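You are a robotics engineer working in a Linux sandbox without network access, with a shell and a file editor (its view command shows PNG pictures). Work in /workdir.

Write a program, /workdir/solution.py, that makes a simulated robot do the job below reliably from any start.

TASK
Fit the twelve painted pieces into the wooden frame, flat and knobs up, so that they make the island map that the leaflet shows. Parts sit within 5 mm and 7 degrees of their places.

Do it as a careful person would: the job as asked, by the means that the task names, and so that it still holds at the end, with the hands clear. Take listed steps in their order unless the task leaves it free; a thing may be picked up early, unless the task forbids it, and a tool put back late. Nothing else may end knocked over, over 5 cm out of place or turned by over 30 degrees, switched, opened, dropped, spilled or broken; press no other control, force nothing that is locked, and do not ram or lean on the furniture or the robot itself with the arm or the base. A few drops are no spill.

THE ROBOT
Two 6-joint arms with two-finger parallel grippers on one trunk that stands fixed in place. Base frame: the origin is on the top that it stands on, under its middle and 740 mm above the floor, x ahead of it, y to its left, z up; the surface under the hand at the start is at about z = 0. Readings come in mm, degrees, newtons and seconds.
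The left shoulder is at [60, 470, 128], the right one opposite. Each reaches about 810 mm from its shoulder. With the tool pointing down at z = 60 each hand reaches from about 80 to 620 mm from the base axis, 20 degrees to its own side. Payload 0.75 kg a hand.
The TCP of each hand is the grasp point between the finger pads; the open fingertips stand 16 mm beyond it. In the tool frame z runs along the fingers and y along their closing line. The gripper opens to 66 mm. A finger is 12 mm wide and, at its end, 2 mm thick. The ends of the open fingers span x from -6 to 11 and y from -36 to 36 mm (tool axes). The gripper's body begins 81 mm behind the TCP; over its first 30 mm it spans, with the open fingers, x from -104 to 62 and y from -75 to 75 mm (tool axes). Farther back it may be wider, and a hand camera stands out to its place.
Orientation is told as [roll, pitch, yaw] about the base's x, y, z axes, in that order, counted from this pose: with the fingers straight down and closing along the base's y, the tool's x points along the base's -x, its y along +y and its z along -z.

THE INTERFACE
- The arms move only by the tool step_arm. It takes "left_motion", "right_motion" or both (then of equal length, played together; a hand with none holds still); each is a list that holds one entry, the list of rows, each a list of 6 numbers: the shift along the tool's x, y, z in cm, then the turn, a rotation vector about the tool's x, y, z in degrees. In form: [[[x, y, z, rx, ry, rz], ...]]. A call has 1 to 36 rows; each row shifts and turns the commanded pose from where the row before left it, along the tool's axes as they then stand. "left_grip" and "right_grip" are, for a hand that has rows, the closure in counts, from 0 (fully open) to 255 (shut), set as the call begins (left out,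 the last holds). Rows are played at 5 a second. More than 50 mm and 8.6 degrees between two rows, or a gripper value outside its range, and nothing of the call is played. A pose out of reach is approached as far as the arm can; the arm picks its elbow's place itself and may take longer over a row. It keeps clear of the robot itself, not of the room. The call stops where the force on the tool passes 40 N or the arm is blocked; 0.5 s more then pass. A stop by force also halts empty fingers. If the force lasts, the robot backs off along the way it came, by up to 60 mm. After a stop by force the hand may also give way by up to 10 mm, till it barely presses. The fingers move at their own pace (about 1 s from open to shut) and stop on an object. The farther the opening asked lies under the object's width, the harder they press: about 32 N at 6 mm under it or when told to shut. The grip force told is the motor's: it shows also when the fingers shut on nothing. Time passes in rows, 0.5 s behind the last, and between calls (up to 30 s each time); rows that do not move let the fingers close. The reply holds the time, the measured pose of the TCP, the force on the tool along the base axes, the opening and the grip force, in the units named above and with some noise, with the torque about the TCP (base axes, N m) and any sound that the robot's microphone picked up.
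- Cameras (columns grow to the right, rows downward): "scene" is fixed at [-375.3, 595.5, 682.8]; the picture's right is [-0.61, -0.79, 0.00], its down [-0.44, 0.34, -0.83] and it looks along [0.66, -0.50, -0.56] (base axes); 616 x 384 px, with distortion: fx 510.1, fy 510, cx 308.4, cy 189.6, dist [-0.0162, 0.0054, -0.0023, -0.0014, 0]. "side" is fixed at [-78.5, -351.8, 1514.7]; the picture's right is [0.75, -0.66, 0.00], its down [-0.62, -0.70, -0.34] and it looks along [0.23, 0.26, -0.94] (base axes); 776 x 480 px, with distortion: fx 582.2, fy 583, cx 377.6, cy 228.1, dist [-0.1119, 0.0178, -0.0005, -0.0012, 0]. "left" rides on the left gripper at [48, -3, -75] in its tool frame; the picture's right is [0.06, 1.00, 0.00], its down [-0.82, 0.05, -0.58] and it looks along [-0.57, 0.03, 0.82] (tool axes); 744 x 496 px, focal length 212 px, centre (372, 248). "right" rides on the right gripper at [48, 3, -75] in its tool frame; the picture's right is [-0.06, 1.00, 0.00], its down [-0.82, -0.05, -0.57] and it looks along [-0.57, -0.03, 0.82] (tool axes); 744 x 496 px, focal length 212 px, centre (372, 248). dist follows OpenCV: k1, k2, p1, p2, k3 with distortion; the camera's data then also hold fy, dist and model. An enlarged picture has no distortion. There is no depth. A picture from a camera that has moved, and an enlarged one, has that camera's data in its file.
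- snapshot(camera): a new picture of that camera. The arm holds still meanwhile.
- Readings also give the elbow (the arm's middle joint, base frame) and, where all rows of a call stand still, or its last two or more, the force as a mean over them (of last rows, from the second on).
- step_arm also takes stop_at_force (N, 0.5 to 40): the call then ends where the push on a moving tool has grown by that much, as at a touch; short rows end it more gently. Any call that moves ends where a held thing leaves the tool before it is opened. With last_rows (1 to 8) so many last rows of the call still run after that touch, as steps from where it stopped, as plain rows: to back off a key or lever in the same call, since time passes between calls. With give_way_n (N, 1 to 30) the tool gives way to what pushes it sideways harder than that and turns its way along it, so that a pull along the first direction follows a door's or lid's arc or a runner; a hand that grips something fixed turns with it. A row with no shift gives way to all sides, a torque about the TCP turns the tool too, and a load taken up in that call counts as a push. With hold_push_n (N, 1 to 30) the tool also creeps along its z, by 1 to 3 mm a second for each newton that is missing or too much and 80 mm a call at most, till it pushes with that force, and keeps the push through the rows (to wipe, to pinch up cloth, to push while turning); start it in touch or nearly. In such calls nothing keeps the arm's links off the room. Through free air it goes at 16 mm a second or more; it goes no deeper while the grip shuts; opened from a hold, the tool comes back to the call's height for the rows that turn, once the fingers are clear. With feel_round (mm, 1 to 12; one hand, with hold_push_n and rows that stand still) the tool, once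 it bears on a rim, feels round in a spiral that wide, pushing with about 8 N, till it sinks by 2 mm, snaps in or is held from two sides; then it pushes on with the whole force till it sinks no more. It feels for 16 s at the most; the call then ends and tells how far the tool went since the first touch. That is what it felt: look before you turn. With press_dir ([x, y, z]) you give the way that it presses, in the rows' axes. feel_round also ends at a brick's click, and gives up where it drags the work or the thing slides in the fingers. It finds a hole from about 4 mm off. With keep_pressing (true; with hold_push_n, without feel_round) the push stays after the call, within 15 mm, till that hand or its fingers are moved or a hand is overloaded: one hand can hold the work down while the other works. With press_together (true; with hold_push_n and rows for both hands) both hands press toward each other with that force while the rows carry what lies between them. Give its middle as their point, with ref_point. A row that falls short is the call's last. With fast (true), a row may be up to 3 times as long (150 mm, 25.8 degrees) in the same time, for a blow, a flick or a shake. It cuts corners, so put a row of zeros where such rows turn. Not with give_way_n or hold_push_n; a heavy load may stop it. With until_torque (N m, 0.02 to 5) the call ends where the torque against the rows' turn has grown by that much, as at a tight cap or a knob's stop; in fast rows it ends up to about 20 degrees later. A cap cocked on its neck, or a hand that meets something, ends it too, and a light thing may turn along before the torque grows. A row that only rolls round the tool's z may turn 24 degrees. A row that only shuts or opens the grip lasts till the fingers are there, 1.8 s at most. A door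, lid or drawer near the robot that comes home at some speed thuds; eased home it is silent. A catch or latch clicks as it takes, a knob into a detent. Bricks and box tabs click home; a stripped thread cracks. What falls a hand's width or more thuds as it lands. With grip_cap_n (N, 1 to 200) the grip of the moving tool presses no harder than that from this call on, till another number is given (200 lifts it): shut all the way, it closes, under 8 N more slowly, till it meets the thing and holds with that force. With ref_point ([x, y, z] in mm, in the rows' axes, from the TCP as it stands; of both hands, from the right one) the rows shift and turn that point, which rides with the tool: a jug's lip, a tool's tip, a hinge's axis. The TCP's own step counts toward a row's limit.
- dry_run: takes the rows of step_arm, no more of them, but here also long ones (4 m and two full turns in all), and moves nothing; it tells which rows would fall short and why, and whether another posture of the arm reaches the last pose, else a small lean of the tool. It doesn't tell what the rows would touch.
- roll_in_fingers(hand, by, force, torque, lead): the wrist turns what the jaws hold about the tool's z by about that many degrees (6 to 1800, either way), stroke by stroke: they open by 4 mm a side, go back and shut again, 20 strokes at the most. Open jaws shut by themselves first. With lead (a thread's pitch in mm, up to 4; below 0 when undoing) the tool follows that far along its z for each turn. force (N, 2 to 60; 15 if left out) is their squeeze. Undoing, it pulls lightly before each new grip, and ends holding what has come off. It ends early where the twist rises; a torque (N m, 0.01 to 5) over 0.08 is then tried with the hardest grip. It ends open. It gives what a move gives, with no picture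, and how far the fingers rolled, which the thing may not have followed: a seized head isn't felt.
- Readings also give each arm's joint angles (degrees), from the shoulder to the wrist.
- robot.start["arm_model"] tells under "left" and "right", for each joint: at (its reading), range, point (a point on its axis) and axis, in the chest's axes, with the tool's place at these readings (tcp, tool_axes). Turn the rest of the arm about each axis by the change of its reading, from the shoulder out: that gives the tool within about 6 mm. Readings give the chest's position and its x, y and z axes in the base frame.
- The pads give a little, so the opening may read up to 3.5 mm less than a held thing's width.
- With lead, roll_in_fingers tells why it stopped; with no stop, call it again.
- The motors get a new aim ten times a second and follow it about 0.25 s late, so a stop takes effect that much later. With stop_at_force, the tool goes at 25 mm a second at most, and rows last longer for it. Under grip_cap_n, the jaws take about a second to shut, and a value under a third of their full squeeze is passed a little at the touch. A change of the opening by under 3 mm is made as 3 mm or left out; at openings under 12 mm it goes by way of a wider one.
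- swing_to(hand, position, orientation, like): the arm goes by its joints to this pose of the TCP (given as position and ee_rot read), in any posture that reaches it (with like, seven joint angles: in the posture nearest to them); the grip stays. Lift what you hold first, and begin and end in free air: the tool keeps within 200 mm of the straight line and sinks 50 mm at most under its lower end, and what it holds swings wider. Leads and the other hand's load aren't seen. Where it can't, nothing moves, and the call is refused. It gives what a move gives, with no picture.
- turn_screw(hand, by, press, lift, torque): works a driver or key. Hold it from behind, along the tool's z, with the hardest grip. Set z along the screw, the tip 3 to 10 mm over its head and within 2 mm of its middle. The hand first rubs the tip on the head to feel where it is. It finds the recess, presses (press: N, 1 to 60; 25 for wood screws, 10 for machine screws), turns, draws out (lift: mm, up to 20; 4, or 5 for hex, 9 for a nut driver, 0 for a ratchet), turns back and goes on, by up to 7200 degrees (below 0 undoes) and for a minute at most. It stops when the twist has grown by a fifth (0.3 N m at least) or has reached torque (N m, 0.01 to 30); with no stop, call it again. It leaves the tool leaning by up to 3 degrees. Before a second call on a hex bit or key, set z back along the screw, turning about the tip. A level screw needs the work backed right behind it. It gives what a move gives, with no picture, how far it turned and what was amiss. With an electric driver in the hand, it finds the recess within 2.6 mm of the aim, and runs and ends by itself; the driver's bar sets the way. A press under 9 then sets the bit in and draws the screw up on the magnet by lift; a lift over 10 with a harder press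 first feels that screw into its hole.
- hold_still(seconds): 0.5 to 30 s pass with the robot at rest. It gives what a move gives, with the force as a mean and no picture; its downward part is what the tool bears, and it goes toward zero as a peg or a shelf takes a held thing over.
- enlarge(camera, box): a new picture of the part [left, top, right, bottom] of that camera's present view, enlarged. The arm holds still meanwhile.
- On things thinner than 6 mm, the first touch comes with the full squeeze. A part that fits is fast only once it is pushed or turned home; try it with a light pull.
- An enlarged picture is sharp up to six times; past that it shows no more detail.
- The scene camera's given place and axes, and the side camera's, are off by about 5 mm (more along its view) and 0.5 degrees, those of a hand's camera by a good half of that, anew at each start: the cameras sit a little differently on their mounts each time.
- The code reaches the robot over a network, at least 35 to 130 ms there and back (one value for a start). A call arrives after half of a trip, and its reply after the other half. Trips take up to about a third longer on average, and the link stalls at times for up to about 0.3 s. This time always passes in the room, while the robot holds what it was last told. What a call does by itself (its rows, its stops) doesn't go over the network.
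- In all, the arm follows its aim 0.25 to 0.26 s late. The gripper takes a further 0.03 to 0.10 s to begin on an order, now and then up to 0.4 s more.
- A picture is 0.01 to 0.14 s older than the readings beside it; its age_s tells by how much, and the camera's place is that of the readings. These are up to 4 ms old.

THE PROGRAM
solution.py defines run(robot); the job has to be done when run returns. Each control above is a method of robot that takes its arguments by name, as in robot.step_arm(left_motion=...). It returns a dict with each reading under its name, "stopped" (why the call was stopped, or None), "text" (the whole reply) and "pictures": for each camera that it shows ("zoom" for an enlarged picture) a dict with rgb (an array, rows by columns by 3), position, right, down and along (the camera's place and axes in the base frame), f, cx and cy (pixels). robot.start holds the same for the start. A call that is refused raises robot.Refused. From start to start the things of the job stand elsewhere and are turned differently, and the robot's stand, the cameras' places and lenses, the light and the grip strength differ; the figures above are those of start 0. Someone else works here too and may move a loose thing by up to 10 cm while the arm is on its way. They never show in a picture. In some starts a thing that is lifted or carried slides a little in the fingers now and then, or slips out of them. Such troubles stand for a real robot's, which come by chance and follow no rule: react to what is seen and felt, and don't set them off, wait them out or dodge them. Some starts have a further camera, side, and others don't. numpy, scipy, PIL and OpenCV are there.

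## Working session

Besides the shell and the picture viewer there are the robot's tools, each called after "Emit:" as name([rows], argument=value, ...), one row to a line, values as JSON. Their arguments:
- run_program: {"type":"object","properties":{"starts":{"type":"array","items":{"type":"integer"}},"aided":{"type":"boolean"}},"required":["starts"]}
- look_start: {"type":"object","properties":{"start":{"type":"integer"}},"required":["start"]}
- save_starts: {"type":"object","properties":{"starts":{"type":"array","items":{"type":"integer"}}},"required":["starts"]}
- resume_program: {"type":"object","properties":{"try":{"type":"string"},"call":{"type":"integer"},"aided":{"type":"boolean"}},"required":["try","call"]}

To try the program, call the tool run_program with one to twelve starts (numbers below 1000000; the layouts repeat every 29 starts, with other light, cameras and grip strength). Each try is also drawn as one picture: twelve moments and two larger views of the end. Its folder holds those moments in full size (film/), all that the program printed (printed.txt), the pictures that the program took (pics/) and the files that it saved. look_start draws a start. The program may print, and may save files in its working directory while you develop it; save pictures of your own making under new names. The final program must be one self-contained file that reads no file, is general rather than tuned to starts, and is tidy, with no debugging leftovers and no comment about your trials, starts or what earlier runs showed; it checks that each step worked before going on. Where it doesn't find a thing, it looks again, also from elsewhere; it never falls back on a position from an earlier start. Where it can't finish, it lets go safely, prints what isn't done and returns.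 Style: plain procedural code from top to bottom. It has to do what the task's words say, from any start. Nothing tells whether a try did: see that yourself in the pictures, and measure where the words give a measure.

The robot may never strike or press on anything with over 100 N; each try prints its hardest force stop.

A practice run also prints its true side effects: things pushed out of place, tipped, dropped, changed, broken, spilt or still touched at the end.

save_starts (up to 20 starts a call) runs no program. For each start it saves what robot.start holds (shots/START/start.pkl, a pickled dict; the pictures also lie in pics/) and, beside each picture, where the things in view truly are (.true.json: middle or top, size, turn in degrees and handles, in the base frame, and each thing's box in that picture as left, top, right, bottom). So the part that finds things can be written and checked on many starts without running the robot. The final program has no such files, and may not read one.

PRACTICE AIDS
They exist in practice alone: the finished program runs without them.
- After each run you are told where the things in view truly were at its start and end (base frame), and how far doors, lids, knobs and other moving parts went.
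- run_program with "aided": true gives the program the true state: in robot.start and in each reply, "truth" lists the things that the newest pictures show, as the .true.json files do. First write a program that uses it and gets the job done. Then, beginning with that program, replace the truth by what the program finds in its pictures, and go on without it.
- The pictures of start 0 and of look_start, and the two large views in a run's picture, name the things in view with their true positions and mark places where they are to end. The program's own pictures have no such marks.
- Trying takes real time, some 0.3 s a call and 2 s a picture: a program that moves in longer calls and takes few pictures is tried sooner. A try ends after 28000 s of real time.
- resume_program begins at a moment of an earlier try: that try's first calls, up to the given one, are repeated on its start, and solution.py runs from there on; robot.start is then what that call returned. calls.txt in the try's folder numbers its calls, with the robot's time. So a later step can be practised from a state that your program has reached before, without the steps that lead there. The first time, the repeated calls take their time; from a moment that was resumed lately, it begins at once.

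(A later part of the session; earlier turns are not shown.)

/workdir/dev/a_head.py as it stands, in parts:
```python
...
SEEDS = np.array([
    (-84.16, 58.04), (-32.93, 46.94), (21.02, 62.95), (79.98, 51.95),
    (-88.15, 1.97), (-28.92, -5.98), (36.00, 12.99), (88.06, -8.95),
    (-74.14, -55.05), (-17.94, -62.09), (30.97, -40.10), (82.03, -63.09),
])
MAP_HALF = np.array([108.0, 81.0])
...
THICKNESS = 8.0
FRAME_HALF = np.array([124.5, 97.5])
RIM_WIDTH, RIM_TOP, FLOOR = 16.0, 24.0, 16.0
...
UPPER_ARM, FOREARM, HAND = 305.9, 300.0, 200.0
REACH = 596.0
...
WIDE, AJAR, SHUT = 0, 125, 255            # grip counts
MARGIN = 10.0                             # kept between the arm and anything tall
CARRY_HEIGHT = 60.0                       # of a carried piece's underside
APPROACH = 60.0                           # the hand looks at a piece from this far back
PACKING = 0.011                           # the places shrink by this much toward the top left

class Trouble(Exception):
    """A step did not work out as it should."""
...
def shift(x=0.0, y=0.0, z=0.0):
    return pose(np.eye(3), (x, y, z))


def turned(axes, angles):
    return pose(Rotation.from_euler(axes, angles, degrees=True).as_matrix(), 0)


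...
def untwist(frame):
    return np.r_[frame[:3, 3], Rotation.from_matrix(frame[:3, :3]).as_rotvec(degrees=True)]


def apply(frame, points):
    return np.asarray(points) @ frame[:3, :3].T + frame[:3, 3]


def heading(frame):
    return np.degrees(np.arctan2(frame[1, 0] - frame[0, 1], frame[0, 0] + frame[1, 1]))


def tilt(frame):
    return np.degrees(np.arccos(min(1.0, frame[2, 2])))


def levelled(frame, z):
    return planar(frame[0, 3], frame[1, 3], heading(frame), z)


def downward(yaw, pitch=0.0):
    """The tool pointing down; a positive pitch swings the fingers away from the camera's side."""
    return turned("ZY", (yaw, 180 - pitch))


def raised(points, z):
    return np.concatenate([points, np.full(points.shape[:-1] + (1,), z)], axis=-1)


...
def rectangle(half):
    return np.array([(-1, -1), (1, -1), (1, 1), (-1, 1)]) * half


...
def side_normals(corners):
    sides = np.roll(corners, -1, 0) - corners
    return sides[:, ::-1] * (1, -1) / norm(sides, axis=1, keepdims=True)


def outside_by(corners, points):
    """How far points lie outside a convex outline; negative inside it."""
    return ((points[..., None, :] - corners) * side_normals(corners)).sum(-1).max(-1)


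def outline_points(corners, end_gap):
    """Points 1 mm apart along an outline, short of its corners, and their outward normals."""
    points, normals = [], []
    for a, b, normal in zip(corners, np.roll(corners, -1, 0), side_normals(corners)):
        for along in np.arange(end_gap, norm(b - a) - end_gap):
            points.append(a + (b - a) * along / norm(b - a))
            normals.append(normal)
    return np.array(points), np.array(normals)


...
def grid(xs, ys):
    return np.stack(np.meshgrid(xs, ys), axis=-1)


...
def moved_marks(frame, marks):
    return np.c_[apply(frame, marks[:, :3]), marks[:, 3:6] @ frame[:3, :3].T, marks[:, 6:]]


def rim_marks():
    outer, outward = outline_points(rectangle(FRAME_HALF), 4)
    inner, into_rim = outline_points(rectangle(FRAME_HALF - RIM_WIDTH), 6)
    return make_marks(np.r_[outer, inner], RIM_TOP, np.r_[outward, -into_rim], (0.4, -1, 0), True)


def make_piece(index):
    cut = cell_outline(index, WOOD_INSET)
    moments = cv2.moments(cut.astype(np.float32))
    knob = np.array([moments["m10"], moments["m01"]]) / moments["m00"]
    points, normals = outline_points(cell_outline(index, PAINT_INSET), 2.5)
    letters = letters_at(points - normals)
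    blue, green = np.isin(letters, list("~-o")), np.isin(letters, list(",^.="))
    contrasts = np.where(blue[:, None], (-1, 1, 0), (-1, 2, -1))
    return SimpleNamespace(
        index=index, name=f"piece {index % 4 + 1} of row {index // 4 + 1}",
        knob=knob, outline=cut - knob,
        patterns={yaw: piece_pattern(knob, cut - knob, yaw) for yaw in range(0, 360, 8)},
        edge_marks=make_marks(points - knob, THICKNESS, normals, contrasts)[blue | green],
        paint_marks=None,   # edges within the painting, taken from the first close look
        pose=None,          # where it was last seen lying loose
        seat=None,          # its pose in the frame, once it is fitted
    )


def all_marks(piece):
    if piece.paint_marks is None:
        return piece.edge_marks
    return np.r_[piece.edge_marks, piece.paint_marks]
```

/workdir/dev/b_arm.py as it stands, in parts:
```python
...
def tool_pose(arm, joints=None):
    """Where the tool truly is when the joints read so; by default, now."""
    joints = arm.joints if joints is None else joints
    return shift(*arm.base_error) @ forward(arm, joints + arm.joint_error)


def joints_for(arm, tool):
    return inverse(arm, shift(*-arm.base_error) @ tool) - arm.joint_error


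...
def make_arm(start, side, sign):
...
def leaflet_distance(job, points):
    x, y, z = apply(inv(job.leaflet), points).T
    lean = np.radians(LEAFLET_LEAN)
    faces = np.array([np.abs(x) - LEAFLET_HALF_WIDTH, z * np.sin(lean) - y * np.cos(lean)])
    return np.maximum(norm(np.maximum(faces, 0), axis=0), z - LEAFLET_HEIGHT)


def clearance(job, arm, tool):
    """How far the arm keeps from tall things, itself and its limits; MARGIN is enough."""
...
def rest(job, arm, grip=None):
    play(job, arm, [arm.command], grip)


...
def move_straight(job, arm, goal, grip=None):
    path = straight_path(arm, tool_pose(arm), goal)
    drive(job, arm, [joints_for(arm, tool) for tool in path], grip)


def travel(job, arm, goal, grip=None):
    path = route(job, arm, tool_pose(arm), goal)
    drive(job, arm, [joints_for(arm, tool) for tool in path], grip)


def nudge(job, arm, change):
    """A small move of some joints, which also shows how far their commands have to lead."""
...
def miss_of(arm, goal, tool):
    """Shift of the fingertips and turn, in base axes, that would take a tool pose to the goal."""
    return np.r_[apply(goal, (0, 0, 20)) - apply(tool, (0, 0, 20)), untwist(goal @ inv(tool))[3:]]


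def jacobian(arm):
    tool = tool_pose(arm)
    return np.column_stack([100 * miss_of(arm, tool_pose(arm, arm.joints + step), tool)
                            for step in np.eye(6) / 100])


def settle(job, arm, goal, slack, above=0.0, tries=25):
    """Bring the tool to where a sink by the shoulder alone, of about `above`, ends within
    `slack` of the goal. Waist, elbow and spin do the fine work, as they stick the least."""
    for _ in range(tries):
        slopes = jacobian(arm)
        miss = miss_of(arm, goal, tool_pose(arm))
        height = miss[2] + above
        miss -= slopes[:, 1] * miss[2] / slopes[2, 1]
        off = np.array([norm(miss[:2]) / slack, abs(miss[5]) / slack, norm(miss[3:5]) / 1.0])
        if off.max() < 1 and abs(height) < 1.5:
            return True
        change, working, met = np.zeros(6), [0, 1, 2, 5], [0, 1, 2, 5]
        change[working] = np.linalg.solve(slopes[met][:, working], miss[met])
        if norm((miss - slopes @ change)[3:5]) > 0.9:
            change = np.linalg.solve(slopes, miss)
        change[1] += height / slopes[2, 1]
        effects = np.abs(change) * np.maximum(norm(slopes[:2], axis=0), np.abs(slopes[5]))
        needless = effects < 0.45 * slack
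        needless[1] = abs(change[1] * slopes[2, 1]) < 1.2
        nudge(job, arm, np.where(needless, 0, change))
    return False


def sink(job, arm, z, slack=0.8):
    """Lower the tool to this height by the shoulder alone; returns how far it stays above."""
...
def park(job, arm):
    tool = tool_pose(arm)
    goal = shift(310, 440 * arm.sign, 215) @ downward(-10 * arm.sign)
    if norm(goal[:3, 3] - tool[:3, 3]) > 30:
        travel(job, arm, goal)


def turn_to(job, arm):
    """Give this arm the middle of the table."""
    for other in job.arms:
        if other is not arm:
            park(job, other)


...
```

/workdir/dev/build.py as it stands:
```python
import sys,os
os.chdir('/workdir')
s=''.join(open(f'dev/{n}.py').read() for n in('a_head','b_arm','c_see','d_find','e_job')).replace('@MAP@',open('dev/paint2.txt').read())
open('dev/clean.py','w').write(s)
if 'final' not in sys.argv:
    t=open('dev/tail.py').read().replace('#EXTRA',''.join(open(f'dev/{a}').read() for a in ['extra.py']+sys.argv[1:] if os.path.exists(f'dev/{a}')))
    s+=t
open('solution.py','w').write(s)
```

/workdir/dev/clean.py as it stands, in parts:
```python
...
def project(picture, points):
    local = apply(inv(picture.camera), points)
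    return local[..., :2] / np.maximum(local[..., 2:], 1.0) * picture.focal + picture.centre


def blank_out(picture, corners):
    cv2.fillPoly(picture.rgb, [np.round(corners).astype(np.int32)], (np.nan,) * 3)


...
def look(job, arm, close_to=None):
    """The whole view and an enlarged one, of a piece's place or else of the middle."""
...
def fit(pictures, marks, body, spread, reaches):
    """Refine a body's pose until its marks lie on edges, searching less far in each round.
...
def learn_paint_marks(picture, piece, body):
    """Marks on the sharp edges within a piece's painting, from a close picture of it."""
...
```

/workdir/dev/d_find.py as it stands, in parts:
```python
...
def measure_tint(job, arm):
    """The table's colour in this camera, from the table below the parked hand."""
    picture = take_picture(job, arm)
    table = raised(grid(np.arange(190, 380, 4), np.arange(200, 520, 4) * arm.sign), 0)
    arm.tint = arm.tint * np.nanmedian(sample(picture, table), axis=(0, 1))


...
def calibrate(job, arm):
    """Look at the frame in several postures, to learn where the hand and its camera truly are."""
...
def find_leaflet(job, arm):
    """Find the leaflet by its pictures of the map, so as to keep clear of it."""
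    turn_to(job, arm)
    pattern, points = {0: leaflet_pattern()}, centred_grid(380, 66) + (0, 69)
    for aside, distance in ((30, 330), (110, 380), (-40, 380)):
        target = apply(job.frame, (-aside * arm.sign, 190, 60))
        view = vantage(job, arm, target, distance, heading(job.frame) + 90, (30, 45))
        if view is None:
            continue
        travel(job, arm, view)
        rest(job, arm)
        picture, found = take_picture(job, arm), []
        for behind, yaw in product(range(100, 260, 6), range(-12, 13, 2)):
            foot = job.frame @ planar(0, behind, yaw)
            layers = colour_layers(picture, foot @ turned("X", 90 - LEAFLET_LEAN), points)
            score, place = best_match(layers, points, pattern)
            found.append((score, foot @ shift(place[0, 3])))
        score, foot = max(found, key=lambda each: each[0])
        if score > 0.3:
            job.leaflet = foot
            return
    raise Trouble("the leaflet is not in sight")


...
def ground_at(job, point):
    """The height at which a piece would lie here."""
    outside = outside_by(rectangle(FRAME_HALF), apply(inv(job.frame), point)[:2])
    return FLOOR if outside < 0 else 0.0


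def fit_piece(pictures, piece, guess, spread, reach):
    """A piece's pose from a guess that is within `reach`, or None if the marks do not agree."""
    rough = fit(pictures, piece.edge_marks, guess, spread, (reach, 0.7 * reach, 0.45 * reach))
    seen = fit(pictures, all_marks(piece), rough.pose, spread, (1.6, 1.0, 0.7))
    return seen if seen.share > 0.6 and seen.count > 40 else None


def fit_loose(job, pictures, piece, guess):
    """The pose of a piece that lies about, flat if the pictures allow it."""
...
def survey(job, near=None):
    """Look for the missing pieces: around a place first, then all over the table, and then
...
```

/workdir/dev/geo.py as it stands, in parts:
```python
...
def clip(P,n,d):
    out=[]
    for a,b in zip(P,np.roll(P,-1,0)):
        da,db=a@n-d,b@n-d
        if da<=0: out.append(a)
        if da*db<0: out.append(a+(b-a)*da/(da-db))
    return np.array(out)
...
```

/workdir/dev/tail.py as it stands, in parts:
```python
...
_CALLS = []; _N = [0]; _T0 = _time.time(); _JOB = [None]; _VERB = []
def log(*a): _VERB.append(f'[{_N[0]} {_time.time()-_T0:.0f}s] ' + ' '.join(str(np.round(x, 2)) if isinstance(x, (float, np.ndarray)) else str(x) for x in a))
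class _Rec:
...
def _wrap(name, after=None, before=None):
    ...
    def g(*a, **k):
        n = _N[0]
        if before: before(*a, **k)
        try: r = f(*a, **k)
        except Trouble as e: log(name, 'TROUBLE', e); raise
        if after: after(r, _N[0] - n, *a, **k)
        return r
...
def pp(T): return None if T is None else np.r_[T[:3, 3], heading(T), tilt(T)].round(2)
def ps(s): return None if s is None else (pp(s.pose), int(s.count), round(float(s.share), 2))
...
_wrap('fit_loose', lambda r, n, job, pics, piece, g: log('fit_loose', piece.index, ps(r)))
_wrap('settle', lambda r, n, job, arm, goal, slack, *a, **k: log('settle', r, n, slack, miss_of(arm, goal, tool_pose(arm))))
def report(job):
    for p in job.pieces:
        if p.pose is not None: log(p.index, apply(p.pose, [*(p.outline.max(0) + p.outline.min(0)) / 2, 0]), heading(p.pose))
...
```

```bash
cd /workdir && python3 - <<'E'
s=open('dev/d_find.py').read()
s=s.replace("product(range(100, 260, 6), range(-12, 13, 2))","product(range(104, 220, 4), range(-10, 11, 2))").replace("if score > 0.3:\n            job.leaflet","if score > 0.25:\n            job.leaflet")
open('dev/d_find.py','w').write(s)
s=open('dev/a_head.py').read()
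s=s.replace('''    sides = np.roll(corners, -1, 0) - corners
    return sides[:, ::-1] * (1, -1) / norm(sides, axis=1, keepdims=True)
''','''    sides = np.roll(corners, -1, axis=-2) - corners
    return sides[..., ::-1] * (1, -1) / norm(sides, axis=-1, keepdims=True)
''')
s=s.replace('''def outline_points(''','''def separation(first, second):
    """The gap between two convex outlines, negative if they overlap; either may be a stack."""
    def beyond(corners, points):
        offsets = points[..., :, None, :] - corners[..., None, :, :]
        return (offsets * side_normals(corners)[..., None, :, :]).sum(-1).min(-2).max(-1)
    return np.maximum(beyond(first, second), beyond(second, first))


def laid_out(corners, places):
    """An outline as seen from above at a pose, or at each of a stack of poses."""
    return corners @ np.swapaxes(places[..., :2, :2], -1, -2) + places[..., None, :2, 3]


def outline_points(''')
s=s.replace('''APPROACH = 60.0                           # the hand looks at a piece from this far back
''','''HOVER, DIP = 13.0, 3.5                    # of a piece over the floor, above its gap and in it
''')
open('dev/a_head.py','w').write(s)
E
cat > dev/e_job.py <<'E'
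# ---------------------------------------------------------------- planning

def grasp_pose(yaw, pitch):
    """The tool's pose in the axes of a piece that it holds by the knob."""
    return shift(z=18.5 + 0.1 * abs(pitch)) @ downward(yaw, pitch) @ shift(z=-10)


GRASPS = [(grasp_pose(yaw, pitch), (pitch / 12) ** 2)
          for pitch in (0, 12, -12, 24, -24, 36) for yaw in range(0, 360, 12)]


def lifted(place):
    return levelled(place, max(CARRY_HEIGHT, place[2, 3] + 35))


def home_of(piece):
    return shift(*piece.knob, FLOOR)


def awkwardness(job, arm, place, grasp):
    """The cost of working at a piece's place with this grasp; infinite without room for it."""
    room = np.inf
    for tool in (place @ grasp, lifted(place) @ grasp):
        room = min(room, clearance(job, arm, tool) - MARGIN)
        if room < 3:
            return np.inf
    return 20 / room + (joints_for(arm, tool)[5] / 150) ** 2


def ranked_grasps(job, place, to_fit=None):
    """(cost, arm, grasp) for all ways to hold a piece at this place, the best first. A piece
    that is to be fitted should have the camera on the side of the frame's middle."""
    found = []
    for arm, (grasp, cost) in product(job.arms, GRASPS):
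        cost += awkwardness(job, arm, place, grasp)
        if to_fit is not None:
            cost += norm(to_fit.knob + 60 * grasp[:2, 0]) / 60
            cost += sum(3 for used in to_fit.failed_grasps if used[:3, 0] @ grasp[:3, 0] > 0.8)
        if cost < np.inf:
            found.append((cost, arm, grasp))
    return sorted(found, key=lambda each: each[0])


def tray_gaps(job, piece, places):
    """The room that a piece would have at these poses in the frame, to the rim and all in it."""
    outlines = laid_out(piece.outline, places)
    gaps = [-outside_by(rectangle(FRAME_HALF - RIM_WIDTH), outlines).max(-1)]
    gaps += [separation(outlines, laid_out(other.outline, other.seat))
             for other in job.pieces if other.seat is not None and other is not piece]
    return np.min(gaps, axis=0)


def free_spots(job, piece):
    """Poses on the table and on the frame's bare floor where a piece can be put down."""
    points = grid(np.arange(50, 460, 20), np.arange(-400, 401, 20)).reshape(-1, 2)
    spots = np.array([shift(*point, ground_at(job, (*point, 0))) for point in points])
    spots = spots[(norm(points, axis=1) > 100) & (leaflet_distance(job, spots[:, :3, 3]) > 60)]
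    spots = np.concatenate([spots @ turned("Z", yaw) for yaw in range(0, 360, 30)])
    outlines = laid_out(piece.outline, spots)
    beside_frame = separation(outlines, laid_out(rectangle(FRAME_HALF), job.frame)) > 10
    free = beside_frame | (tray_gaps(job, piece, inv(job.frame) @ spots) > 6)
    for other in job.pieces:
        if other.pose is not None and other is not piece:
            free &= separation(outlines, laid_out(other.outline, other.pose)) > 15
    return spots[free]


def plan(job, piece):
    """(arm, grasp, spot) for a piece's next move: straight into the frame, with no spot, or to
    a spot from where the other hand or another grasp gets it there."""
    fits = ranked_grasps(job, job.frame @ home_of(piece), piece)
    options = [(cost + awkwardness(job, arm, piece.pose, grasp), arm, grasp, None)
               for cost, arm, grasp in fits]
    best = min(options, key=lambda each: each[0], default=(np.inf,))
    if fits and best[0] > fits[0][0] + RELAY_COST:
        options += relays(job, piece, ranked_grasps(job, piece.pose), fits)
        best = min(options, key=lambda each: each[0])
    if best[0] == np.inf:
        raise Trouble(f"neither hand gets {piece.name} to its place")
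    return best[1:]


def relays(job, piece, picks, fits):
    """Some ways to get a piece to its place with a stop on the way, as options for `plan`."""
    spots, found = free_spots(job, piece), []
    for (pick_cost, arm, grasp), (fit_cost, taker, regrasp) in product(picks[:40:3], fits[:40:3]):
        stretch = np.maximum(*(
            norm((spots @ each @ shift(z=-HAND))[:, :3, 3] - hand.shoulder, axis=1)
            for hand, each in ((arm, grasp), (taker, regrasp))))
        near = np.flatnonzero(stretch < REACH - 10)
        for spot in spots[near[np.argsort(stretch[near])][:24:4]]:
            cost = awkwardness(job, arm, spot, grasp) + awkwardness(job, taker, spot, regrasp)
            found.append((pick_cost + fit_cost + cost + RELAY_COST / 2, arm, grasp, spot))
    return found


def entry_of(job, piece):
    """The pose near its place at which a piece drops into the frame most easily, and the room
    that it has there."""
    steps = np.arange(-5, 5.1, 0.2)
    shifts = np.array([shift(x, y) for x, y in product(steps, steps)])
    places = np.concatenate([shifts @ home_of(piece) @ turned("Z", yaw)
                             for yaw in np.arange(-2, 2.1, 0.5)])
    gaps = tray_gaps(job, piece, places)
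    astray = norm(places[:, :2, 3] - piece.knob, axis=1) + 100 * np.abs(places[:, 1, 0])
    best = np.argmax(np.minimum(gaps, 2.5) - 0.05 * astray)
    return places[best], gaps[best]


def packed_place(piece):
    """Close to the pieces fitted before, so that the play in the frame is left for the last."""
    return shift(*PACKING * (MAP_HALF * (-1, 1) - piece.knob)) @ home_of(piece)


# ---------------------------------------------------------------- measuring at the frame

def see_hold(job, arm, pictures):
    """Measure how the piece sits in the fingers, and blank it out of the pictures."""
    piece, tool = arm.piece, tool_pose(arm)
    if not 7 < arm.gap < 17:
        raise Trouble(f"{piece.name} is not in the fingers")
    for swing in (0, 12, -12, 25, -25):
        guess = tool @ shift(z=10) @ turned("Y", swing) @ shift(z=-10) @ arm.hold
        seen = fit_piece(pictures, piece, guess, np.array([3, 3, 3, 4, 4, 6]), 4)
        if seen:
            break
    else:
        raise Trouble(f"{piece.name} sits askew in the fingers")
    arm.hold = inv(tool) @ seen.pose
    corners = np.r_[raised(piece.outline, -1), raised(piece.outline, THICKNESS + 1)]
    for picture in pictures:
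        shadow = project(picture, apply(seen.pose, corners)).astype(np.float32)
        blank_out(picture, cv2.convexHull(shadow)[:, 0])


def see_tray(job, pictures):
    """The frame's pose from its rim and the pieces in it, whose seats are brought up to date."""
    seated = [piece for piece in job.pieces if piece.seat is not None]
    tray, reaches = job.frame, (5, 3, 1.6, 1.0)
    for _ in range(2):
        marks = np.vstack([rim_marks()] + [moved_marks(p.seat, all_marks(p)) for p in seated])
        seen = fit(pictures, marks, tray, np.array([2, 2, 1.5, 0.5, 0.5, 0.5]), reaches)
        if seen.share < 0.4 or seen.count < 100:
            return None
        tray, reaches = seen.pose, (1.0, 0.7)
        for piece in seated:
            seen = fit(pictures, all_marks(piece), tray @ piece.seat,
                       np.array([0.4, 0.4, 0, 0, 0, 0.6]), (2.0, 1.2, 0.7))
            if seen.share > 0.5 and seen.count > 40:
                piece.seat = levelled(inv(tray) @ seen.pose, FLOOR)
    job.frame = levelled(tray, 0)
    return tray


def see_work(job, arm):
    """Measure the held piece and the frame; returns the frame's pose as seen from here."""
    pictures = look(job, arm, tool_pose(arm) @ arm.hold)
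    see_hold(job, arm, pictures)
    tray = see_tray(job, pictures)
    if tray is None:
        raise Trouble("the frame is not where it was")
    return tray


def lies_home(piece, seat):
    """Whether a piece with this pose in the frame lies flat at its place."""
    return (tilt(seat) < 2.5 and abs(seat[2, 3] - FLOOR) < 2
            and norm(seat[:2, 3] - piece.knob) < 4.5 and abs(heading(seat)) < 5)


def inspect(job, arm, piece):
    """Check that a piece lies flat at its place; one that does not counts as loose again."""
    pictures = look(job, arm, job.frame @ piece.seat)
    tray = see_tray(job, pictures)
    if tray is None:
        raise Trouble("the frame is not where it was")
    seen = fit_piece(pictures[1:], piece, tray @ piece.seat, np.array([4, 4, 5, 8, 8, 6]), 4)
    if not seen or not lies_home(piece, inv(tray) @ seen.pose):
        piece.pose, piece.seat = seen and seen.pose, None
        raise Trouble(f"{piece.name} does not lie flat at its place")


# ---------------------------------------------------------------- handling pieces

def pick(job, arm, piece, grasp):
    turn_to(job, arm)
    travel(job, arm, lifted(piece.pose) @ grasp, WIDE)
    pictures = look(job, arm, piece.pose)
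    seen = fit_loose(job, pictures[1:], piece, piece.pose)
    piece.pose = seen and seen.pose
    if not seen:
        raise Trouble(f"{piece.name} is not where it was")
    if piece.paint_marks is None and seen.share > 0.8:
        piece.paint_marks = learn_paint_marks(pictures[1], piece, seen.pose)
    goal = piece.pose @ grasp
    move_straight(job, arm, shift(z=12) @ goal, AJAR)
    settle(job, arm, goal, 1.0, above=10)
    sink(job, arm, goal[2, 3])
    rest(job, arm, SHUT)
    arm.piece, arm.hold = piece, inv(tool_pose(arm)) @ piece.pose
    piece.pose, place = None, piece.pose
    move_straight(job, arm, lifted(place) @ grasp)
    see_hold(job, arm, look(job, arm, tool_pose(arm) @ arm.hold))


def let_go(job, arm):
    """Open the fingers and draw them straight up; returns where the piece was left."""
    tool = tool_pose(arm)
    place, arm.piece = tool @ arm.hold, None
    rest(job, arm, AJAR)
    move_straight(job, arm, shift(z=lifted(place)[2, 3] - place[2, 3]) @ tool)
    rest(job, arm, WIDE)
    return place


def put_down(job, arm, spot):
    piece = arm.piece
    travel(job, arm, lifted(spot) @ inv(arm.hold))
    see_hold(job, arm, look(job, arm, tool_pose(arm) @ arm.hold))
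    goal = spot @ inv(arm.hold)
    move_straight(job, arm, shift(z=HOVER + 3) @ goal)
    settle(job, arm, goal, 1.5, above=HOVER)
    sink(job, arm, goal[2, 3] - 0.5)
    piece.pose = levelled(let_go(job, arm), spot[2, 3])


def dip_into_gap(job, arm):
    """Line the held piece up with its gap and lower it half way in; returns the frame's pose,
    or None if the piece caught on an edge."""
    piece = arm.piece
    for attempt in range(6):
        tray = see_work(job, arm)
        entry, room = entry_of(job, piece)
        slack = np.clip(0.35 * room, 0.25, 0.8)
        goal = tray @ shift(z=DIP) @ entry @ inv(arm.hold)
        if attempt and lined_up(arm, goal, 1.4 * slack, HOVER - DIP):
            break
        settle(job, arm, goal, slack, above=HOVER - DIP)
    sink(job, arm, goal[2, 3])
    tray = see_work(job, arm)
    reached = inv(tray) @ tool_pose(arm) @ arm.hold
    highest = apply(reached, raised(piece.outline, 0))[:, 2].max()
    return tray if highest < RIM_TOP - 1.5 else None


def fit_in(job, arm):
    """Carry the held piece to the frame and leave it at its place."""
    piece = arm.piece
    travel(job, arm, lifted(job.frame @ home_of(piece)) @ inv(arm.hold))
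    tray = see_work(job, arm)
    for _ in range(4):
        move_straight(job, arm, tray @ shift(z=HOVER + 2) @ entry_of(job, piece)[0] @ inv(arm.hold))
        dipped = dip_into_gap(job, arm)
        if dipped is not None:
            break
    else:
        raise Trouble(f"{piece.name} does not go into its gap")
    goal, lead = dipped @ packed_place(piece) @ inv(arm.hold), arm.lead.copy()
    settle(job, arm, goal, 0.35, above=tool_pose(arm)[2, 3] - goal[2, 3], tries=5)
    arm.lead = lead
    sink(job, arm, goal[2, 3] - 0.5)
    piece.seat = levelled(inv(dipped) @ let_go(job, arm), FLOOR)
    inspect(job, arm, piece)


# ---------------------------------------------------------------- the job

def begin(robot):
    return SimpleNamespace(
        robot=robot, arms=[make_arm(robot.start, "left", 1), make_arm(robot.start, "right", -1)],
        pieces=[make_piece(index) for index in range(len(SEEDS))],
        frame=None, leaflet=None, wall=np.inf, errors=np.zeros(30))


def run(robot):
    job = begin(robot)
    for arm in job.arms:
        park(job, arm)
        measure_tint(job, arm)
    for arm in job.arms:
        calibrate(job, arm)
    find_leaflet(job, job.arms[1])
    survey(job)
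    report(job)
    for piece in job.pieces:
        while piece.seat is None:
            arm, grasp, spot = plan(job, piece)
            pick(job, arm, piece, grasp)
            if spot is None:
                fit_in(job, arm)
            else:
                put_down(job, arm, spot)
    for arm in job.arms:
        park(job, arm)
E
python3 - <<'E'
s=open('/workdir/dev/b_arm.py').read()
old=s[s.index("def settle("):s.index("        change, working, met =")]
new='''def miss_after_sink(arm, goal):
    """What would be left of the miss if the shoulder alone took the tool to the goal's height."""
    miss, slope = miss_of(arm, goal, tool_pose(arm)), jacobian(arm)[:, 1]
    return miss - slope * miss[2] / slope[2]


def lined_up(arm, goal, slack, above):
    miss, height = miss_after_sink(arm, goal), tool_pose(arm)[2, 3] - goal[2, 3]
    return (norm(miss[:2]) < slack and abs(miss[5]) < slack and norm(miss[3:5]) < 0.7 + slack
            and abs(height - above) < 1.5 + slack)


def settle(job, arm, goal, slack, above, tries=25):
    """Bring the tool to where a sink by the shoulder alone, of about `above`, ends within
    `slack` of the goal. Waist, elbow and spin do the fine work, as they stick the least."""
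    for _ in range(tries):
        if lined_up(arm, goal, slack, above):
            return
        slopes, miss = jacobian(arm), miss_after_sink(arm, goal)
        height = goal[2, 3] + above - tool_pose(arm)[2, 3]
'''
s=s.replace(old,new).replace('''        nudge(job, arm, np.where(needless, 0, change))
    return False
''','''        nudge(job, arm, np.where(needless, 0, change))
''')
open('/workdir/dev/b_arm.py','w').write(s)
s=open('/workdir/dev/a_head.py').read()
s=s.replace('''PACKING = 0.011 ''','''RELAY_COST = 6.0                          # of a change of hands, against awkward postures
PACKING = 0.011 ''').replace('''        seat=None,          # its pose in the frame, once it is fitted
''','''        seat=None,          # its pose in the frame, once it is fitted
        failed_grasps=[],
''')
open('/workdir/dev/a_head.py','w').write(s)
s=open('/workdir/dev/tail.py').read()
old=s[s.index("_wrap('settle'"):s.index("def report")]
new='''_wrap('settle', lambda r, n, job, arm, goal, slack, above, **k: log('settle', lined_up(arm, goal, slack, above), n, slack, miss_after_sink(arm, goal), tool_pose(arm)[2, 3] - goal[2, 3] - above))
_wrap('sink', lambda r, n, job, arm, z, *a: log('sink', n, r, _CALLS[-1][2].get(arm.side + '_force')))
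def _gr(g): return round(float(np.degrees(np.arctan2(-g[1, 0], -g[0, 0])))), round(float(np.degrees(np.arcsin(g[2, 0]))))
_wrap('plan', lambda r, n, job, piece: log('=== plan', piece.index, r[0].side, _gr(r[1]), pp(r[2])))
_wrap('fit_piece', lambda r, n, pics, piece, *a: log('  fit_piece', piece.index, ps(r)))
_wrap('see_hold', lambda r, n, job, arm, pics: log('hold', arm.gap, untwist(arm.hold @ _G[0])))
_G = [None]
_wrap('pick', before=lambda job, arm, piece, grasp: _G.__setitem__(0, grasp))
_wrap('see_tray', lambda r, n, job, pics: log('tray', pp(r)))
def _off(piece, T): return np.r_[T[:2, 3] - piece.knob, T[2, 3] - FLOOR, heading(T), tilt(T)]
_wrap('see_work', lambda r, n, job, arm: log('piece in tray', _off(arm.piece, inv(r) @ tool_pose(arm) @ arm.hold)))
_wrap('entry_of', lambda r, n, job, piece: log('entry', _off(piece, r[0]), r[1]))
_wrap('dip_into_gap', lambda r, n, job, arm: log('dipped' if r is not None else 'CAUGHT', n))
_wrap('lies_home', lambda r, n, piece, seat: log('lies_home', piece.index, r, _off(piece, seat), 'packed', _off(piece, packed_place(piece))[:2]))
_wrap('inspect', lambda r, n, job, arm, piece: log('seats', [(p.index, _off(p, p.seat)[[0, 1, 3]].round(1).tolist()) for p in job.pieces if p.seat is not None]))
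_wrap('learn_paint_marks', lambda r, n, pic, piece, b: log('paint marks', len(r), len(piece.edge_marks)))
'''
open('/workdir/dev/tail.py','w').write(s.replace(old,new))
E
python3 dev/build.py && python3 dev/replay.py runs/011_start0 | tail -5
```

```text
 [-0.03  0.27 -0.23 -0.05 -0.06  0.03]
 [ 0.1  -0.19 -0.01  0.01 -0.   -0.01]]
[66 6s] leaflet [563.15 -53.53   0.   -93.41   0.  ]
[69 8s] cands [(0.78, 4, [382.0, -399.0, -144.0]), (0.72, 7, [391.0, -522.0, -152.0]), (0.61, 6, [499.0, 342.0, 96.0]), (0.59, 2, [397.0, -384.0, 144.0]), (0.57, 2, [376.0, -252.0, -64.0]), (0.56, 7, [379.0, -399.0, 32.0]), (0.54, 2, [391.0, 144.0, -56.0]), (0.53, 0, [379.0, -249.0, 48.0])]
[71 8s] end sim time 104.8
```

Emit:
run_program(starts=[0])

```text
start 0: the program ran to its end; ended at 280 s after 320 calls; force stops 0; side effects: none; picture: runs/012_start0/film.png
truly, at the start (base frame, mm): map piece middle [378.0, -249.0, 14.0], turned 56.0 degrees; map piece middle [213.0, 127.0, 14.0], turned -134.0 degrees; map piece middle [212.0, -441.0, 14.0], turned -15.0 degrees; map piece middle [389.0, 131.0, 14.0], turned 35.0 degrees; map piece middle [374.0, -400.0, 14.0], turned -146.0 degrees; map piece middle [200.0, 339.0, 14.0], turned 96.0 degrees; map piece middle [505.0, 339.0, 14.0], turned 92.0 degrees; map piece middle [391.0, -522.0, 14.0], turned -152.0 degrees; map piece middle [126.0, -212.0, 14.0], turned 90.0 degrees; map piece middle [153.0, 248.0, 14.0], turned -76.0 degrees; map piece middle [398.0, 288.0, 14.0], turned -24.0 degrees; map piece middle [170.0, -320.0, 14.0], turned -142.0 degrees; puzzle frame middle [307.0, -60.0, 12.0], turned -90.0 degrees; map puzzle leaflet middle [564.0, -55.0, 133.0], turned -94.0 degrees
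truly, at the end (base frame, mm): map piece middle [363.0, 21.0, 30.0], turned -90.0 degrees; map piece middle [357.0, -30.0, 30.0], turned -89.0 degrees; map piece middle [212.0, -441.0, 14.0], turned -15.0 degrees; map piece middle [389.0, 131.0, 14.0], turned 35.0 degrees; map piece middle [374.0, -400.0, 14.0], turned -146.0 degrees; map piece middle [200.0, 339.0, 14.0], turned 96.0 degrees; map piece middle [505.0, 339.0, 14.0], turned 92.0 degrees; map piece middle [391.0, -522.0, 14.0], turned -152.0 degrees; map piece middle [126.0, -212.0, 14.0], turned 90.0 degrees; map piece middle [153.0, 248.0, 14.0], turned -76.0 degrees; map piece middle [398.0, 288.0, 14.0], turned -24.0 degrees; map piece middle [170.0, -320.0, 14.0], turned -142.0 degrees; model tree middle [287.0, 738.0, 22.0], turned -90.0 degrees; model tree middle [347.0, 738.0, 22.0], turned -90.0 degrees; model tree middle [407.0, 738.0, 22.0], turned -90.0 degrees; puzzle frame middle [307.0, -60.0, 12.0], turned -90.0 degrees
tion.py", line 1259, in run
    pick(job, arm, piece, grasp)
    ~~~~^^^^^^^^^^^^^^^^^^^^^^^^
  File "solution.py", line 1291, in g
    try: r = f(*a, **k)
             ~^^^^^^^^^
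  File "solution.py", line 1174, in pick
    see_hold(job, arm, look(job, arm, tool_pose(arm) @ arm.hold))
    ~~~~~~~~^^^^^^^^^^^^^^^^^^^^^^^^^^^^^^^^^^^^^^^^^^^^^^^^^^^^^
  File "solution.py", line 1291, in g
    try: r = f(*a, **k)
             ~^^^^^^^^^
  File "solution.py", line 1092, in see_hold
    raise Trouble(f"{piece.name} is not in the fingers")
<run_path>.Trouble: piece 3 of row 1 is not in the fingers
```

```bash
cd /workdir && sed -n '/leaflet/,$p' runs/012_start0/verbose.txt | cut -c1-220
```

```text
[66 37s] leaflet [563.14 -53.73   0.   -93.34   0.  ]
[69 41s] cands [(0.75, 9, [145.0, 249.0, -80.0]), (0.75, 1, [208.0, 129.0, -136.0]), (0.75, 8, [130.0, -213.0, 88.0]), (0.69, 2, [217.0, -438.0, -16.0]), (0.67, 11, [169.0, -321.0, -136.0]), (0.65, 3, [130.0, -216.0, -88
[72 42s]   fit_piece 9 (array([144.11, 248.2 ,   0.6 , -75.77,   0.17]), 176, 0.95)
[72 42s] fit_loose 9 (array([144.11, 248.2 ,   0.6 , -75.77,   0.17]), 176, 0.95)
[75 43s]   fit_piece 1 (array([ 208.89,  128.86,    0.71, -133.1 ,    0.15]), 163, 0.93)
[75 43s] fit_loose 1 (array([ 208.89,  128.86,    0.71, -133.1 ,    0.15]), 163, 0.93)
[78 44s]   fit_piece 8 (array([ 129.57, -212.98,    1.27,   91.15,    0.18]), 189, 0.97)
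[78 44s] fit_loose 8 (array([ 129.57, -212.98,    1.27,   91.15,    0.18]), 189, 0.97)
[81 45s]   fit_piece 2 (array([ 217.11, -436.33,    1.81,  -14.57,    0.17]), 130, 0.87)
[81 45s] fit_loose 2 (array([ 217.11, -436.33,    1.81,  -14.57,    0.17]), 130, 0.87)
[84 45s]   fit_piece 11 (array([ 167.66, -320.39,    1.73, -140.83,    0.11]), 165, 0.92)
[84 45s] fit_loose 11 (array([ 167.66, -320.39,    1.73, -140.83,    0.11]), 165, 0.92)
[87 46s]   fit_piece 5 (array([193.56, 337.61,   0.95,  96.68,   0.22]), 153, 0.88)
[87 46s] fit_loose 5 (array([193.56, 337.61,   0.95,  96.68,   0.22]), 153, 0.88)
[90 47s]   fit_piece 10 None
[90 47s]   fit_piece 10 None
[90 47s] fit_loose 10 None
[93 48s] cands [(0.69, 3, [130.0, -213.0, -88.0]), (0.63, 0, [379.0, -249.0, 48.0]), (0.6, 0, [133.0, -216.0, 176.0]), (0.59, 0, [169.0, -321.0, 24.0]), (0.58, 3, [382.0, -249.0, 144.0]), (0.51, 4, [118.0, -201.0, 136.0]
[96 49s]   fit_piece 3 None
[96 49s]   fit_piece 3 None
[96 49s] fit_loose 3 None
[99 50s]   fit_piece 0 (array([ 376.6 , -247.96,    1.86,   56.43,    0.15]), 152, 0.85)
[99 50s]   fit_piece 0 (array([ 376.75, -247.95,    1.73,   56.47,    0.17]), 152, 0.85)
[99 50s] fit_loose 0 (array([ 376.6 , -247.96,    1.86,   56.43,    0.15]), 152, 0.85)
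[102 51s]   fit_piece 4 None
[102 51s]   fit_piece 4 None
[102 51s] fit_loose 4 None
[105 52s]   fit_piece 3 None
[105 52s]   fit_piece 3 (array([ 169.49, -319.52,   -2.05,  132.21,   19.33]), 115, 0.61)
[105 52s] fit_loose 3 (array([ 169.49, -319.52,   -2.05,  132.21,   19.33]), 115, 0.61)
[108 52s]   fit_piece 10 None
[108 52s]   fit_piece 10 None
[108 52s] fit_loose 10 None
[111 53s]   fit_piece 7 None
[111 53s]   fit_piece 7 None
[111 53s] fit_loose 7 None
[114 55s] cands [(0.68, 4, [382.0, -399.0, -144.0]), (0.54, 4, [217.0, -441.0, -112.0]), (0.5, 4, [121.0, -201.0, 136.0]), (0.47, 10, [367.0, -393.0, 136.0]), (0.47, 7, [370.0, -390.0, 56.0]), (0.45, 10, [214.0, 126.0, 4
[117 56s]   fit_piece 4 (array([ 380.15, -397.74,    1.92, -144.82,    0.09]), 170, 0.93)
[117 56s] fit_loose 4 (array([ 380.15, -397.74,    1.92, -144.82,    0.09]), 170, 0.93)
[120 57s]   fit_piece 10 None
[120 57s]   fit_piece 10 None
[120 57s] fit_loose 10 None
[123 57s]   fit_piece 7 None
[123 57s]   fit_piece 7 None
[123 57s] fit_loose 7 None
[126 58s]   fit_piece 7 None
[126 58s]   fit_piece 7 None
[126 58s] fit_loose 7 None
[129 59s]   fit_piece 10 None
[129 59s]   fit_piece 10 None
[129 59s] fit_loose 10 None
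[132 59s]   fit_piece 7 None
[132 59s]   fit_piece 7 None
[132 59s] fit_loose 7 None
[135 61s] cands [(0.8, 7, [391.0, -522.0, -152.0]), (0.57, 7, [379.0, -402.0, 40.0]), (0.48, 10, [367.0, -396.0, 136.0]), (0.48, 10, [394.0, -519.0, -72.0]), (0.39, 6, [352.0, -414.0, 144.0]), (0.38, 7, [226.0, -414.0, -
[138 62s]   fit_piece 7 (array([ 391.6 , -520.3 ,    1.45, -151.12,    0.08]), 134, 0.84)
[138 62s]   fit_piece 7 (array([ 391.53, -520.17,    1.64, -151.12,    0.18]), 132, 0.82)
[138 62s] fit_loose 7 (array([ 391.6 , -520.3 ,    1.45, -151.12,    0.08]), 134, 0.84)
[141 63s]   fit_piece 10 None
[141 63s]   fit_piece 10 None
[141 63s] fit_loose 10 None
[144 63s]   fit_piece 6 None
[144 63s]   fit_piece 6 None
[144 63s] fit_loose 6 None
[147 64s]   fit_piece 10 None
[147 64s]   fit_piece 10 None
[147 64s] fit_loose 10 None
[150 65s]   fit_piece 10 None
[150 65s]   fit_piece 10 None
[150 65s] fit_loose 10 None
[153 66s] cands [(0.45, 10, [394.0, -522.0, -72.0]), (0.45, 10, [367.0, -396.0, 120.0]), (0.44, 6, [412.0, -513.0, -72.0])]
[156 66s]   fit_piece 10 None
[156 66s]   fit_piece 10 None
[156 66s] fit_loose 10 None
[159 67s]   fit_piece 10 None
[159 67s]   fit_piece 10 None
[159 67s] fit_loose 10 None
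[162 68s]   fit_piece 6 None
[162 68s]   fit_piece 6 None
[162 68s] fit_loose 6 None
[165 69s] cands []
[169 71s] cands [(0.57, 10, [214.0, 126.0, 48.0]), (0.42, 10, [154.0, 243.0, -72.0]), (0.41, 6, [196.0, 141.0, 64.0])]
[172 72s]   fit_piece 10 None
[172 72s]   fit_piece 10 None
[172 72s] fit_loose 10 None
[175 72s]   fit_piece 10 None
[175 72s]   fit_piece 10 None
[175 72s] fit_loose 10 None
[178 73s]   fit_piece 6 None
[178 73s]   fit_piece 6 None
[178 73s] fit_loose 6 None
[181 74s] cands [(0.82, 10, [397.0, 294.0, -24.0]), (0.5, 6, [406.0, 315.0, -16.0]), (0.46, 10, [151.0, 243.0, -72.0]), (0.4, 10, [196.0, 339.0, 176.0]), (0.39, 6, [196.0, 315.0, -168.0])]
[184 75s]   fit_piece 10 (array([394.73, 292.41,   2.51, -23.36,   0.1 ]), 165, 0.88)
[184 75s] fit_loose 10 (array([394.73, 292.41,   2.51, -23.36,   0.1 ]), 165, 0.88)
[187 76s]   fit_piece 6 None
[187 76s]   fit_piece 6 None
[187 76s] fit_loose 6 None
[190 77s] cands [(0.7, 6, [505.0, 342.0, 96.0]), (0.49, 6, [403.0, 315.0, -16.0]), (0.4, 6, [199.0, 315.0, -152.0]), (0.4, 6, [196.0, 141.0, 64.0])]
[193 78s]   fit_piece 6 (array([500.52, 343.15,   3.6 ,  92.79,   0.14]), 87, 0.65)
[193 78s]   fit_piece 6 (array([500.75, 343.1 ,   3.48,  93.13,   0.66]), 92, 0.69)
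[193 78s] fit_loose 6 (array([500.52, 343.15,   3.6 ,  92.79,   0.14]), 87, 0.65)
[193 78s] 0 [ 379.34 -246.88    1.86] 56.43
[193 78s] 1 [209.28 127.22   0.71] -133.1
[193 78s] 2 [ 215.84 -440.66    1.8 ] -14.57
[193 78s] 3 [ 172.53 -319.9    -2.63] 132.21
[193 78s] 4 [ 376.84 -397.42    1.92] -144.82
[193 78s] 5 [194.52 338.6    0.94] 96.68
[193 78s] 6 [499.26 343.09   3.6 ] 92.79
[193 78s] 7 [ 395.39 -519.3     1.45] -151.12
[193 78s] 8 [ 126.96 -212.19    1.26] 91.15
[193 78s] 9 [148.48 246.19   0.61] -75.77
[193 78s] 10 [393.49 289.58   2.51] -23.36
[193 78s] 11 [ 172.61 -319.6     1.74] -140.83
[193 78s] === plan 0 right (108, -12) None
[198 81s]   fit_piece 0 (array([ 377.38, -248.55,    1.34,   56.37,    0.07]), 169, 0.94)
[198 81s] fit_loose 0 (array([ 377.38, -248.55,    1.34,   56.37,    0.07]), 169, 0.94)
[198 81s] paint marks 110 179
[200 81s] settle True 1 1.0 [ 0.43 -0.69  0.   -0.21 -0.24 -0.32] 1.64
[201 81s] sink 1 0.41 [-2.3, -1.1, 1.1]
[206 83s]   fit_piece 0 (array([ 379.05, -247.77,   62.04,   56.25,    0.34]), 247, 0.78)
[206 83s] hold 11.6 [ 2.23  0.04 -0.17 -0.11  0.1   0.46]
[210 86s]   fit_piece 0 (array([360.06,  25.47,  61.5 , -89.3 ,   0.24]), 259, 0.81)
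[210 86s] hold 11.6 [ 2.33  0.04 -0.37 -0.05  0.1   0.49]
[210 86s] tray [306.2  -59.68  -0.22 -89.39   0.13]
[210 86s] piece in tray [-1.81 -1.73 45.94  0.09  0.18]
[210 86s] entry [ 1.6 -1.6  0.   0.   0. ] 2.52
[214 87s]   fit_piece 0 (array([361.52,  19.82,  30.62, -89.54,   0.98]), 273, 0.87)
[214 87s] hold 11.6 [ 2.69  0.05 -1.05 -0.01 -0.92  0.49]
[214 87s] tray [306.28 -59.7    0.04 -89.38   0.09]
[214 87s] piece in tray [ 3.77 -0.33 14.72 -0.16  1.  ]
[214 87s] entry [ 1.6 -1.6  0.   0.   0. ] 2.52
[215 87s] settle True 1 0.8 [-0.25  0.41  0.   -0.12 -0.21 -0.37] 0.93
[218 88s]   fit_piece 0 (array([361.71,  23.12,  30.01, -88.99,   1.1 ]), 279, 0.89)
[218 88s] hold 11.6 [ 2.75  0.06 -1.14  0.07 -1.1   0.48]
[218 88s] tray [306.29 -59.71   0.01 -89.36   0.14]
[218 88s] piece in tray [ 0.51 -0.11 14.23  0.37  1.23]
[218 88s] entry [ 1.6 -1.6  0.   0.   0. ] 2.52
[220 89s] sink 2 -0.23 [-0.5, -0.8, 1.4]
[223 90s]   fit_piece 0 (array([361.08,  21.5 ,  18.97, -89.  ,   0.58]), 275, 0.88)
[223 90s] hold 11.6 [ 2.91  0.08 -1.39  0.12 -1.64  0.47]
[223 90s] tray [306.31 -59.92  -0.07 -89.33   0.04]
[223 90s] piece in tray [ 1.89 -0.69  3.09  0.33  0.59]
[223 90s] dipped 12
[224 90s] settle True 1 0.35 [ 0.05 -0.08  0.   -0.34  0.59 -0.16] -0.27
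[228 92s] sink 4 2.22 [-7.6, -12.5, 6.2]
[234 93s] tray [306.56 -60.02   0.11 -89.16   0.67]
[234 93s]   fit_piece 0 (array([362.35,  24.39,  16.96, -89.29,   0.22]), 280, 0.97)
[234 93s] lies_home 0 True [-0.98  0.43  1.25 -0.13  0.48] packed [-0.28  0.27]
[234 93s] seats [(0, [-1.1, 0.7, -0.2])]
[234 94s] === plan 1 left (84, -12) None
[239 96s]   fit_piece 1 (array([ 209.49,  128.35,    1.56, -133.18,    0.16]), 134, 0.76)
[239 96s]   fit_piece 1 (array([ 209.48,  128.35,    1.58, -133.15,    0.1 ]), 134, 0.76)
[239 96s] fit_loose 1 (array([ 209.49,  128.35,    1.56, -133.18,    0.16]), 134, 0.76)
[241 96s] settle True 1 1.0 [-0.66 -0.01  0.   -0.1   0.1  -0.01] 0.75
[242 97s] sink 1 -2.35 [-0.9, 3.9, 1.1]
[247 98s]   fit_piece 1 (array([ 208.83,  124.89,   65.98, -134.24,    1.46]), 107, 0.72)
[247 98s] hold 10.8 [-1.48 -1.86 -2.7   1.81 -0.09  0.58]
[251 100s]   fit_piece 1 (array([357.29, -27.06,  59.11, -89.16,   0.1 ]), 108, 0.73)
[251 100s] hold 10.8 [-1.52 -1.8  -2.78  2.18  0.08  0.77]
[251 100s] tray [306.25 -58.92   0.08 -89.34   0.21]
[251 100s] piece in tray [ 0.62  3.13 42.83  0.18  0.11]
[251 100s] entry [ 0.  -1.6  0.   0.   0. ] 2.52
[255 101s]   fit_piece 1 (array([352.12, -26.97,  27.8 , -89.57,   0.73]), 108, 0.73)
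[255 101s] hold 10.8 [-1.47 -1.8  -3.03  2.3   0.1   0.81]
[255 101s] tray [306.46 -59.38   0.45 -89.28   0.27]
[255 101s] piece in tray [ 0.16 -2.23 11.09 -0.29  0.52]
[255 102s] entry [ 0.  -1.6  0.   0.   0. ] 2.52
[258 102s] settle True 3 0.8 [-0.09  0.45  0.   -0.3  -0.34 -0.03] 1.08
[261 103s]   fit_piece 1 (array([353.47, -29.12,  31.45, -89.39,   0.85]), 100, 0.68)
[261 103s] hold 10.8 [-1.46 -1.73 -3.17  2.6   0.29  0.87]
[261 103s] tray [306.46 -59.39   0.35 -89.25   0.25]
[261 103s] piece in tray [ 2.3  -0.91 14.87 -0.14  1.04]
[261 103s] entry [ 0.  -1.6  0.   0.   0. ] 2.52
[262 104s] sink 1 -1.33 [0.3, -0.8, 6.1]
[265 105s]   fit_piece 1 (array([352.9 , -27.83,  18.66, -89.21,   0.81]), 107, 0.72)
[265 105s] hold 10.8 [-1.56 -1.71 -3.19  2.78  0.7   0.7 ]
[265 105s] tray [306.36 -59.14   0.25 -89.24   0.12]
[265 105s] piece in tray [ 1.34 -1.46  2.4   0.03  0.76]
[265 105s] dipped 13
[270 107s] settle False 5 0.35 [ 1.9   1.14  0.   -0.28  0.39  0.37] -0.18
[274 108s] sink 4 2.36 [-5.4, 10.5, 7.1]
[280 109s] tray [306.38 -59.52   0.49 -88.9    0.71]
[280 109s]   fit_piece 1 (array([354.19, -27.31,  17.29, -88.43,   0.17]), 157, 0.89)
[280 109s] lies_home 1 True [ 0.64 -0.15  1.03  0.47  0.78] packed [-0.84  0.36]
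[280 109s] seats [(0, [-1.6, 0.8, -0.0]), (1, [1.9, -0.1, -0.4])]
[280 110s] === plan 2 right (72, 0) None
[285 112s]   fit_piece 2 (array([ 216.75, -437.01,    2.04,  -14.68,    0.13]), 134, 0.89)
[285 112s] fit_loose 2 (array([ 216.75, -437.01,    2.04,  -14.68,    0.13]), 134, 0.89)
[285 112s] paint marks 274 150
[286 112s] TEXT ["right hand out of reach, approached as far as the arm can: row 1 (row 1: the arm would meet the robot's body; short by 11.0 mm and 1.0 degrees)", "right joints allow a turn about the tool's z of: [220.0
[311 116s] settle False 25 1.0 [19.7   2.66  0.    1.37 -8.28 -0.43] 22.61
[312 116s] TEXT ["right hand out of reach, approached as far as the arm can: row 2 (row 2: the arm would meet the robot's body; short by 9.0 mm and 6.0 degrees)", "right joints allow a turn about the tool's z of: [100.0,
[313 116s] TEXT ["right hand out of reach, approached as far as the arm can: row 1 (row 1: the arm would meet the robot's body; short by 9.0 mm and 5.0 degrees)", "right joints allow a turn about the tool's z of: [100.0,
[315 117s] sink 4 30.34 [-1.1, -1.8, -0.7]
[320 118s] see_hold TROUBLE piece 3 of row 1 is not in the fingers
[320 118s] pick TROUBLE piece 3 of row 1 is not in the fingers
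[320 118s] Traceback (most recent call last):
  File "solution.py", line 1327, in run
    try: _run(_Rec(robot))
         ~~~~^^^^^^^^^^^^^
  File "solution.py", line 1259, in run
    pick(job, arm, piece, grasp)
    ~~~~^^^^^^^^^^^^^^^^^^^^^^^^
  File "solution.py", line 1291, in g
    try: r = f(*a, **k)
             ~^^^^^^^^^
  File "solution.py", line 1174, in pick
    see_hold(job, arm, look(job, arm, tool_pose(arm) @ arm.hold))
    ~~~~~~~~^^^^^^^^^^^^^^^^^^^^^^^^^^^^^^^^^^^^^^^^^^^^^^^^^^^^^
  File "solution.py", line 1291, in g
    try: r = f(*a, **k)
             ~^^^^^^^^^
  File "solution.py", line 1092, in see_hold
    raise Trouble(f"{piece.name} is not in the fingers")
<run_path>.Trouble: piece 3 of row 1 is not in the fingers

[320 118s] end sim time 280.0
```

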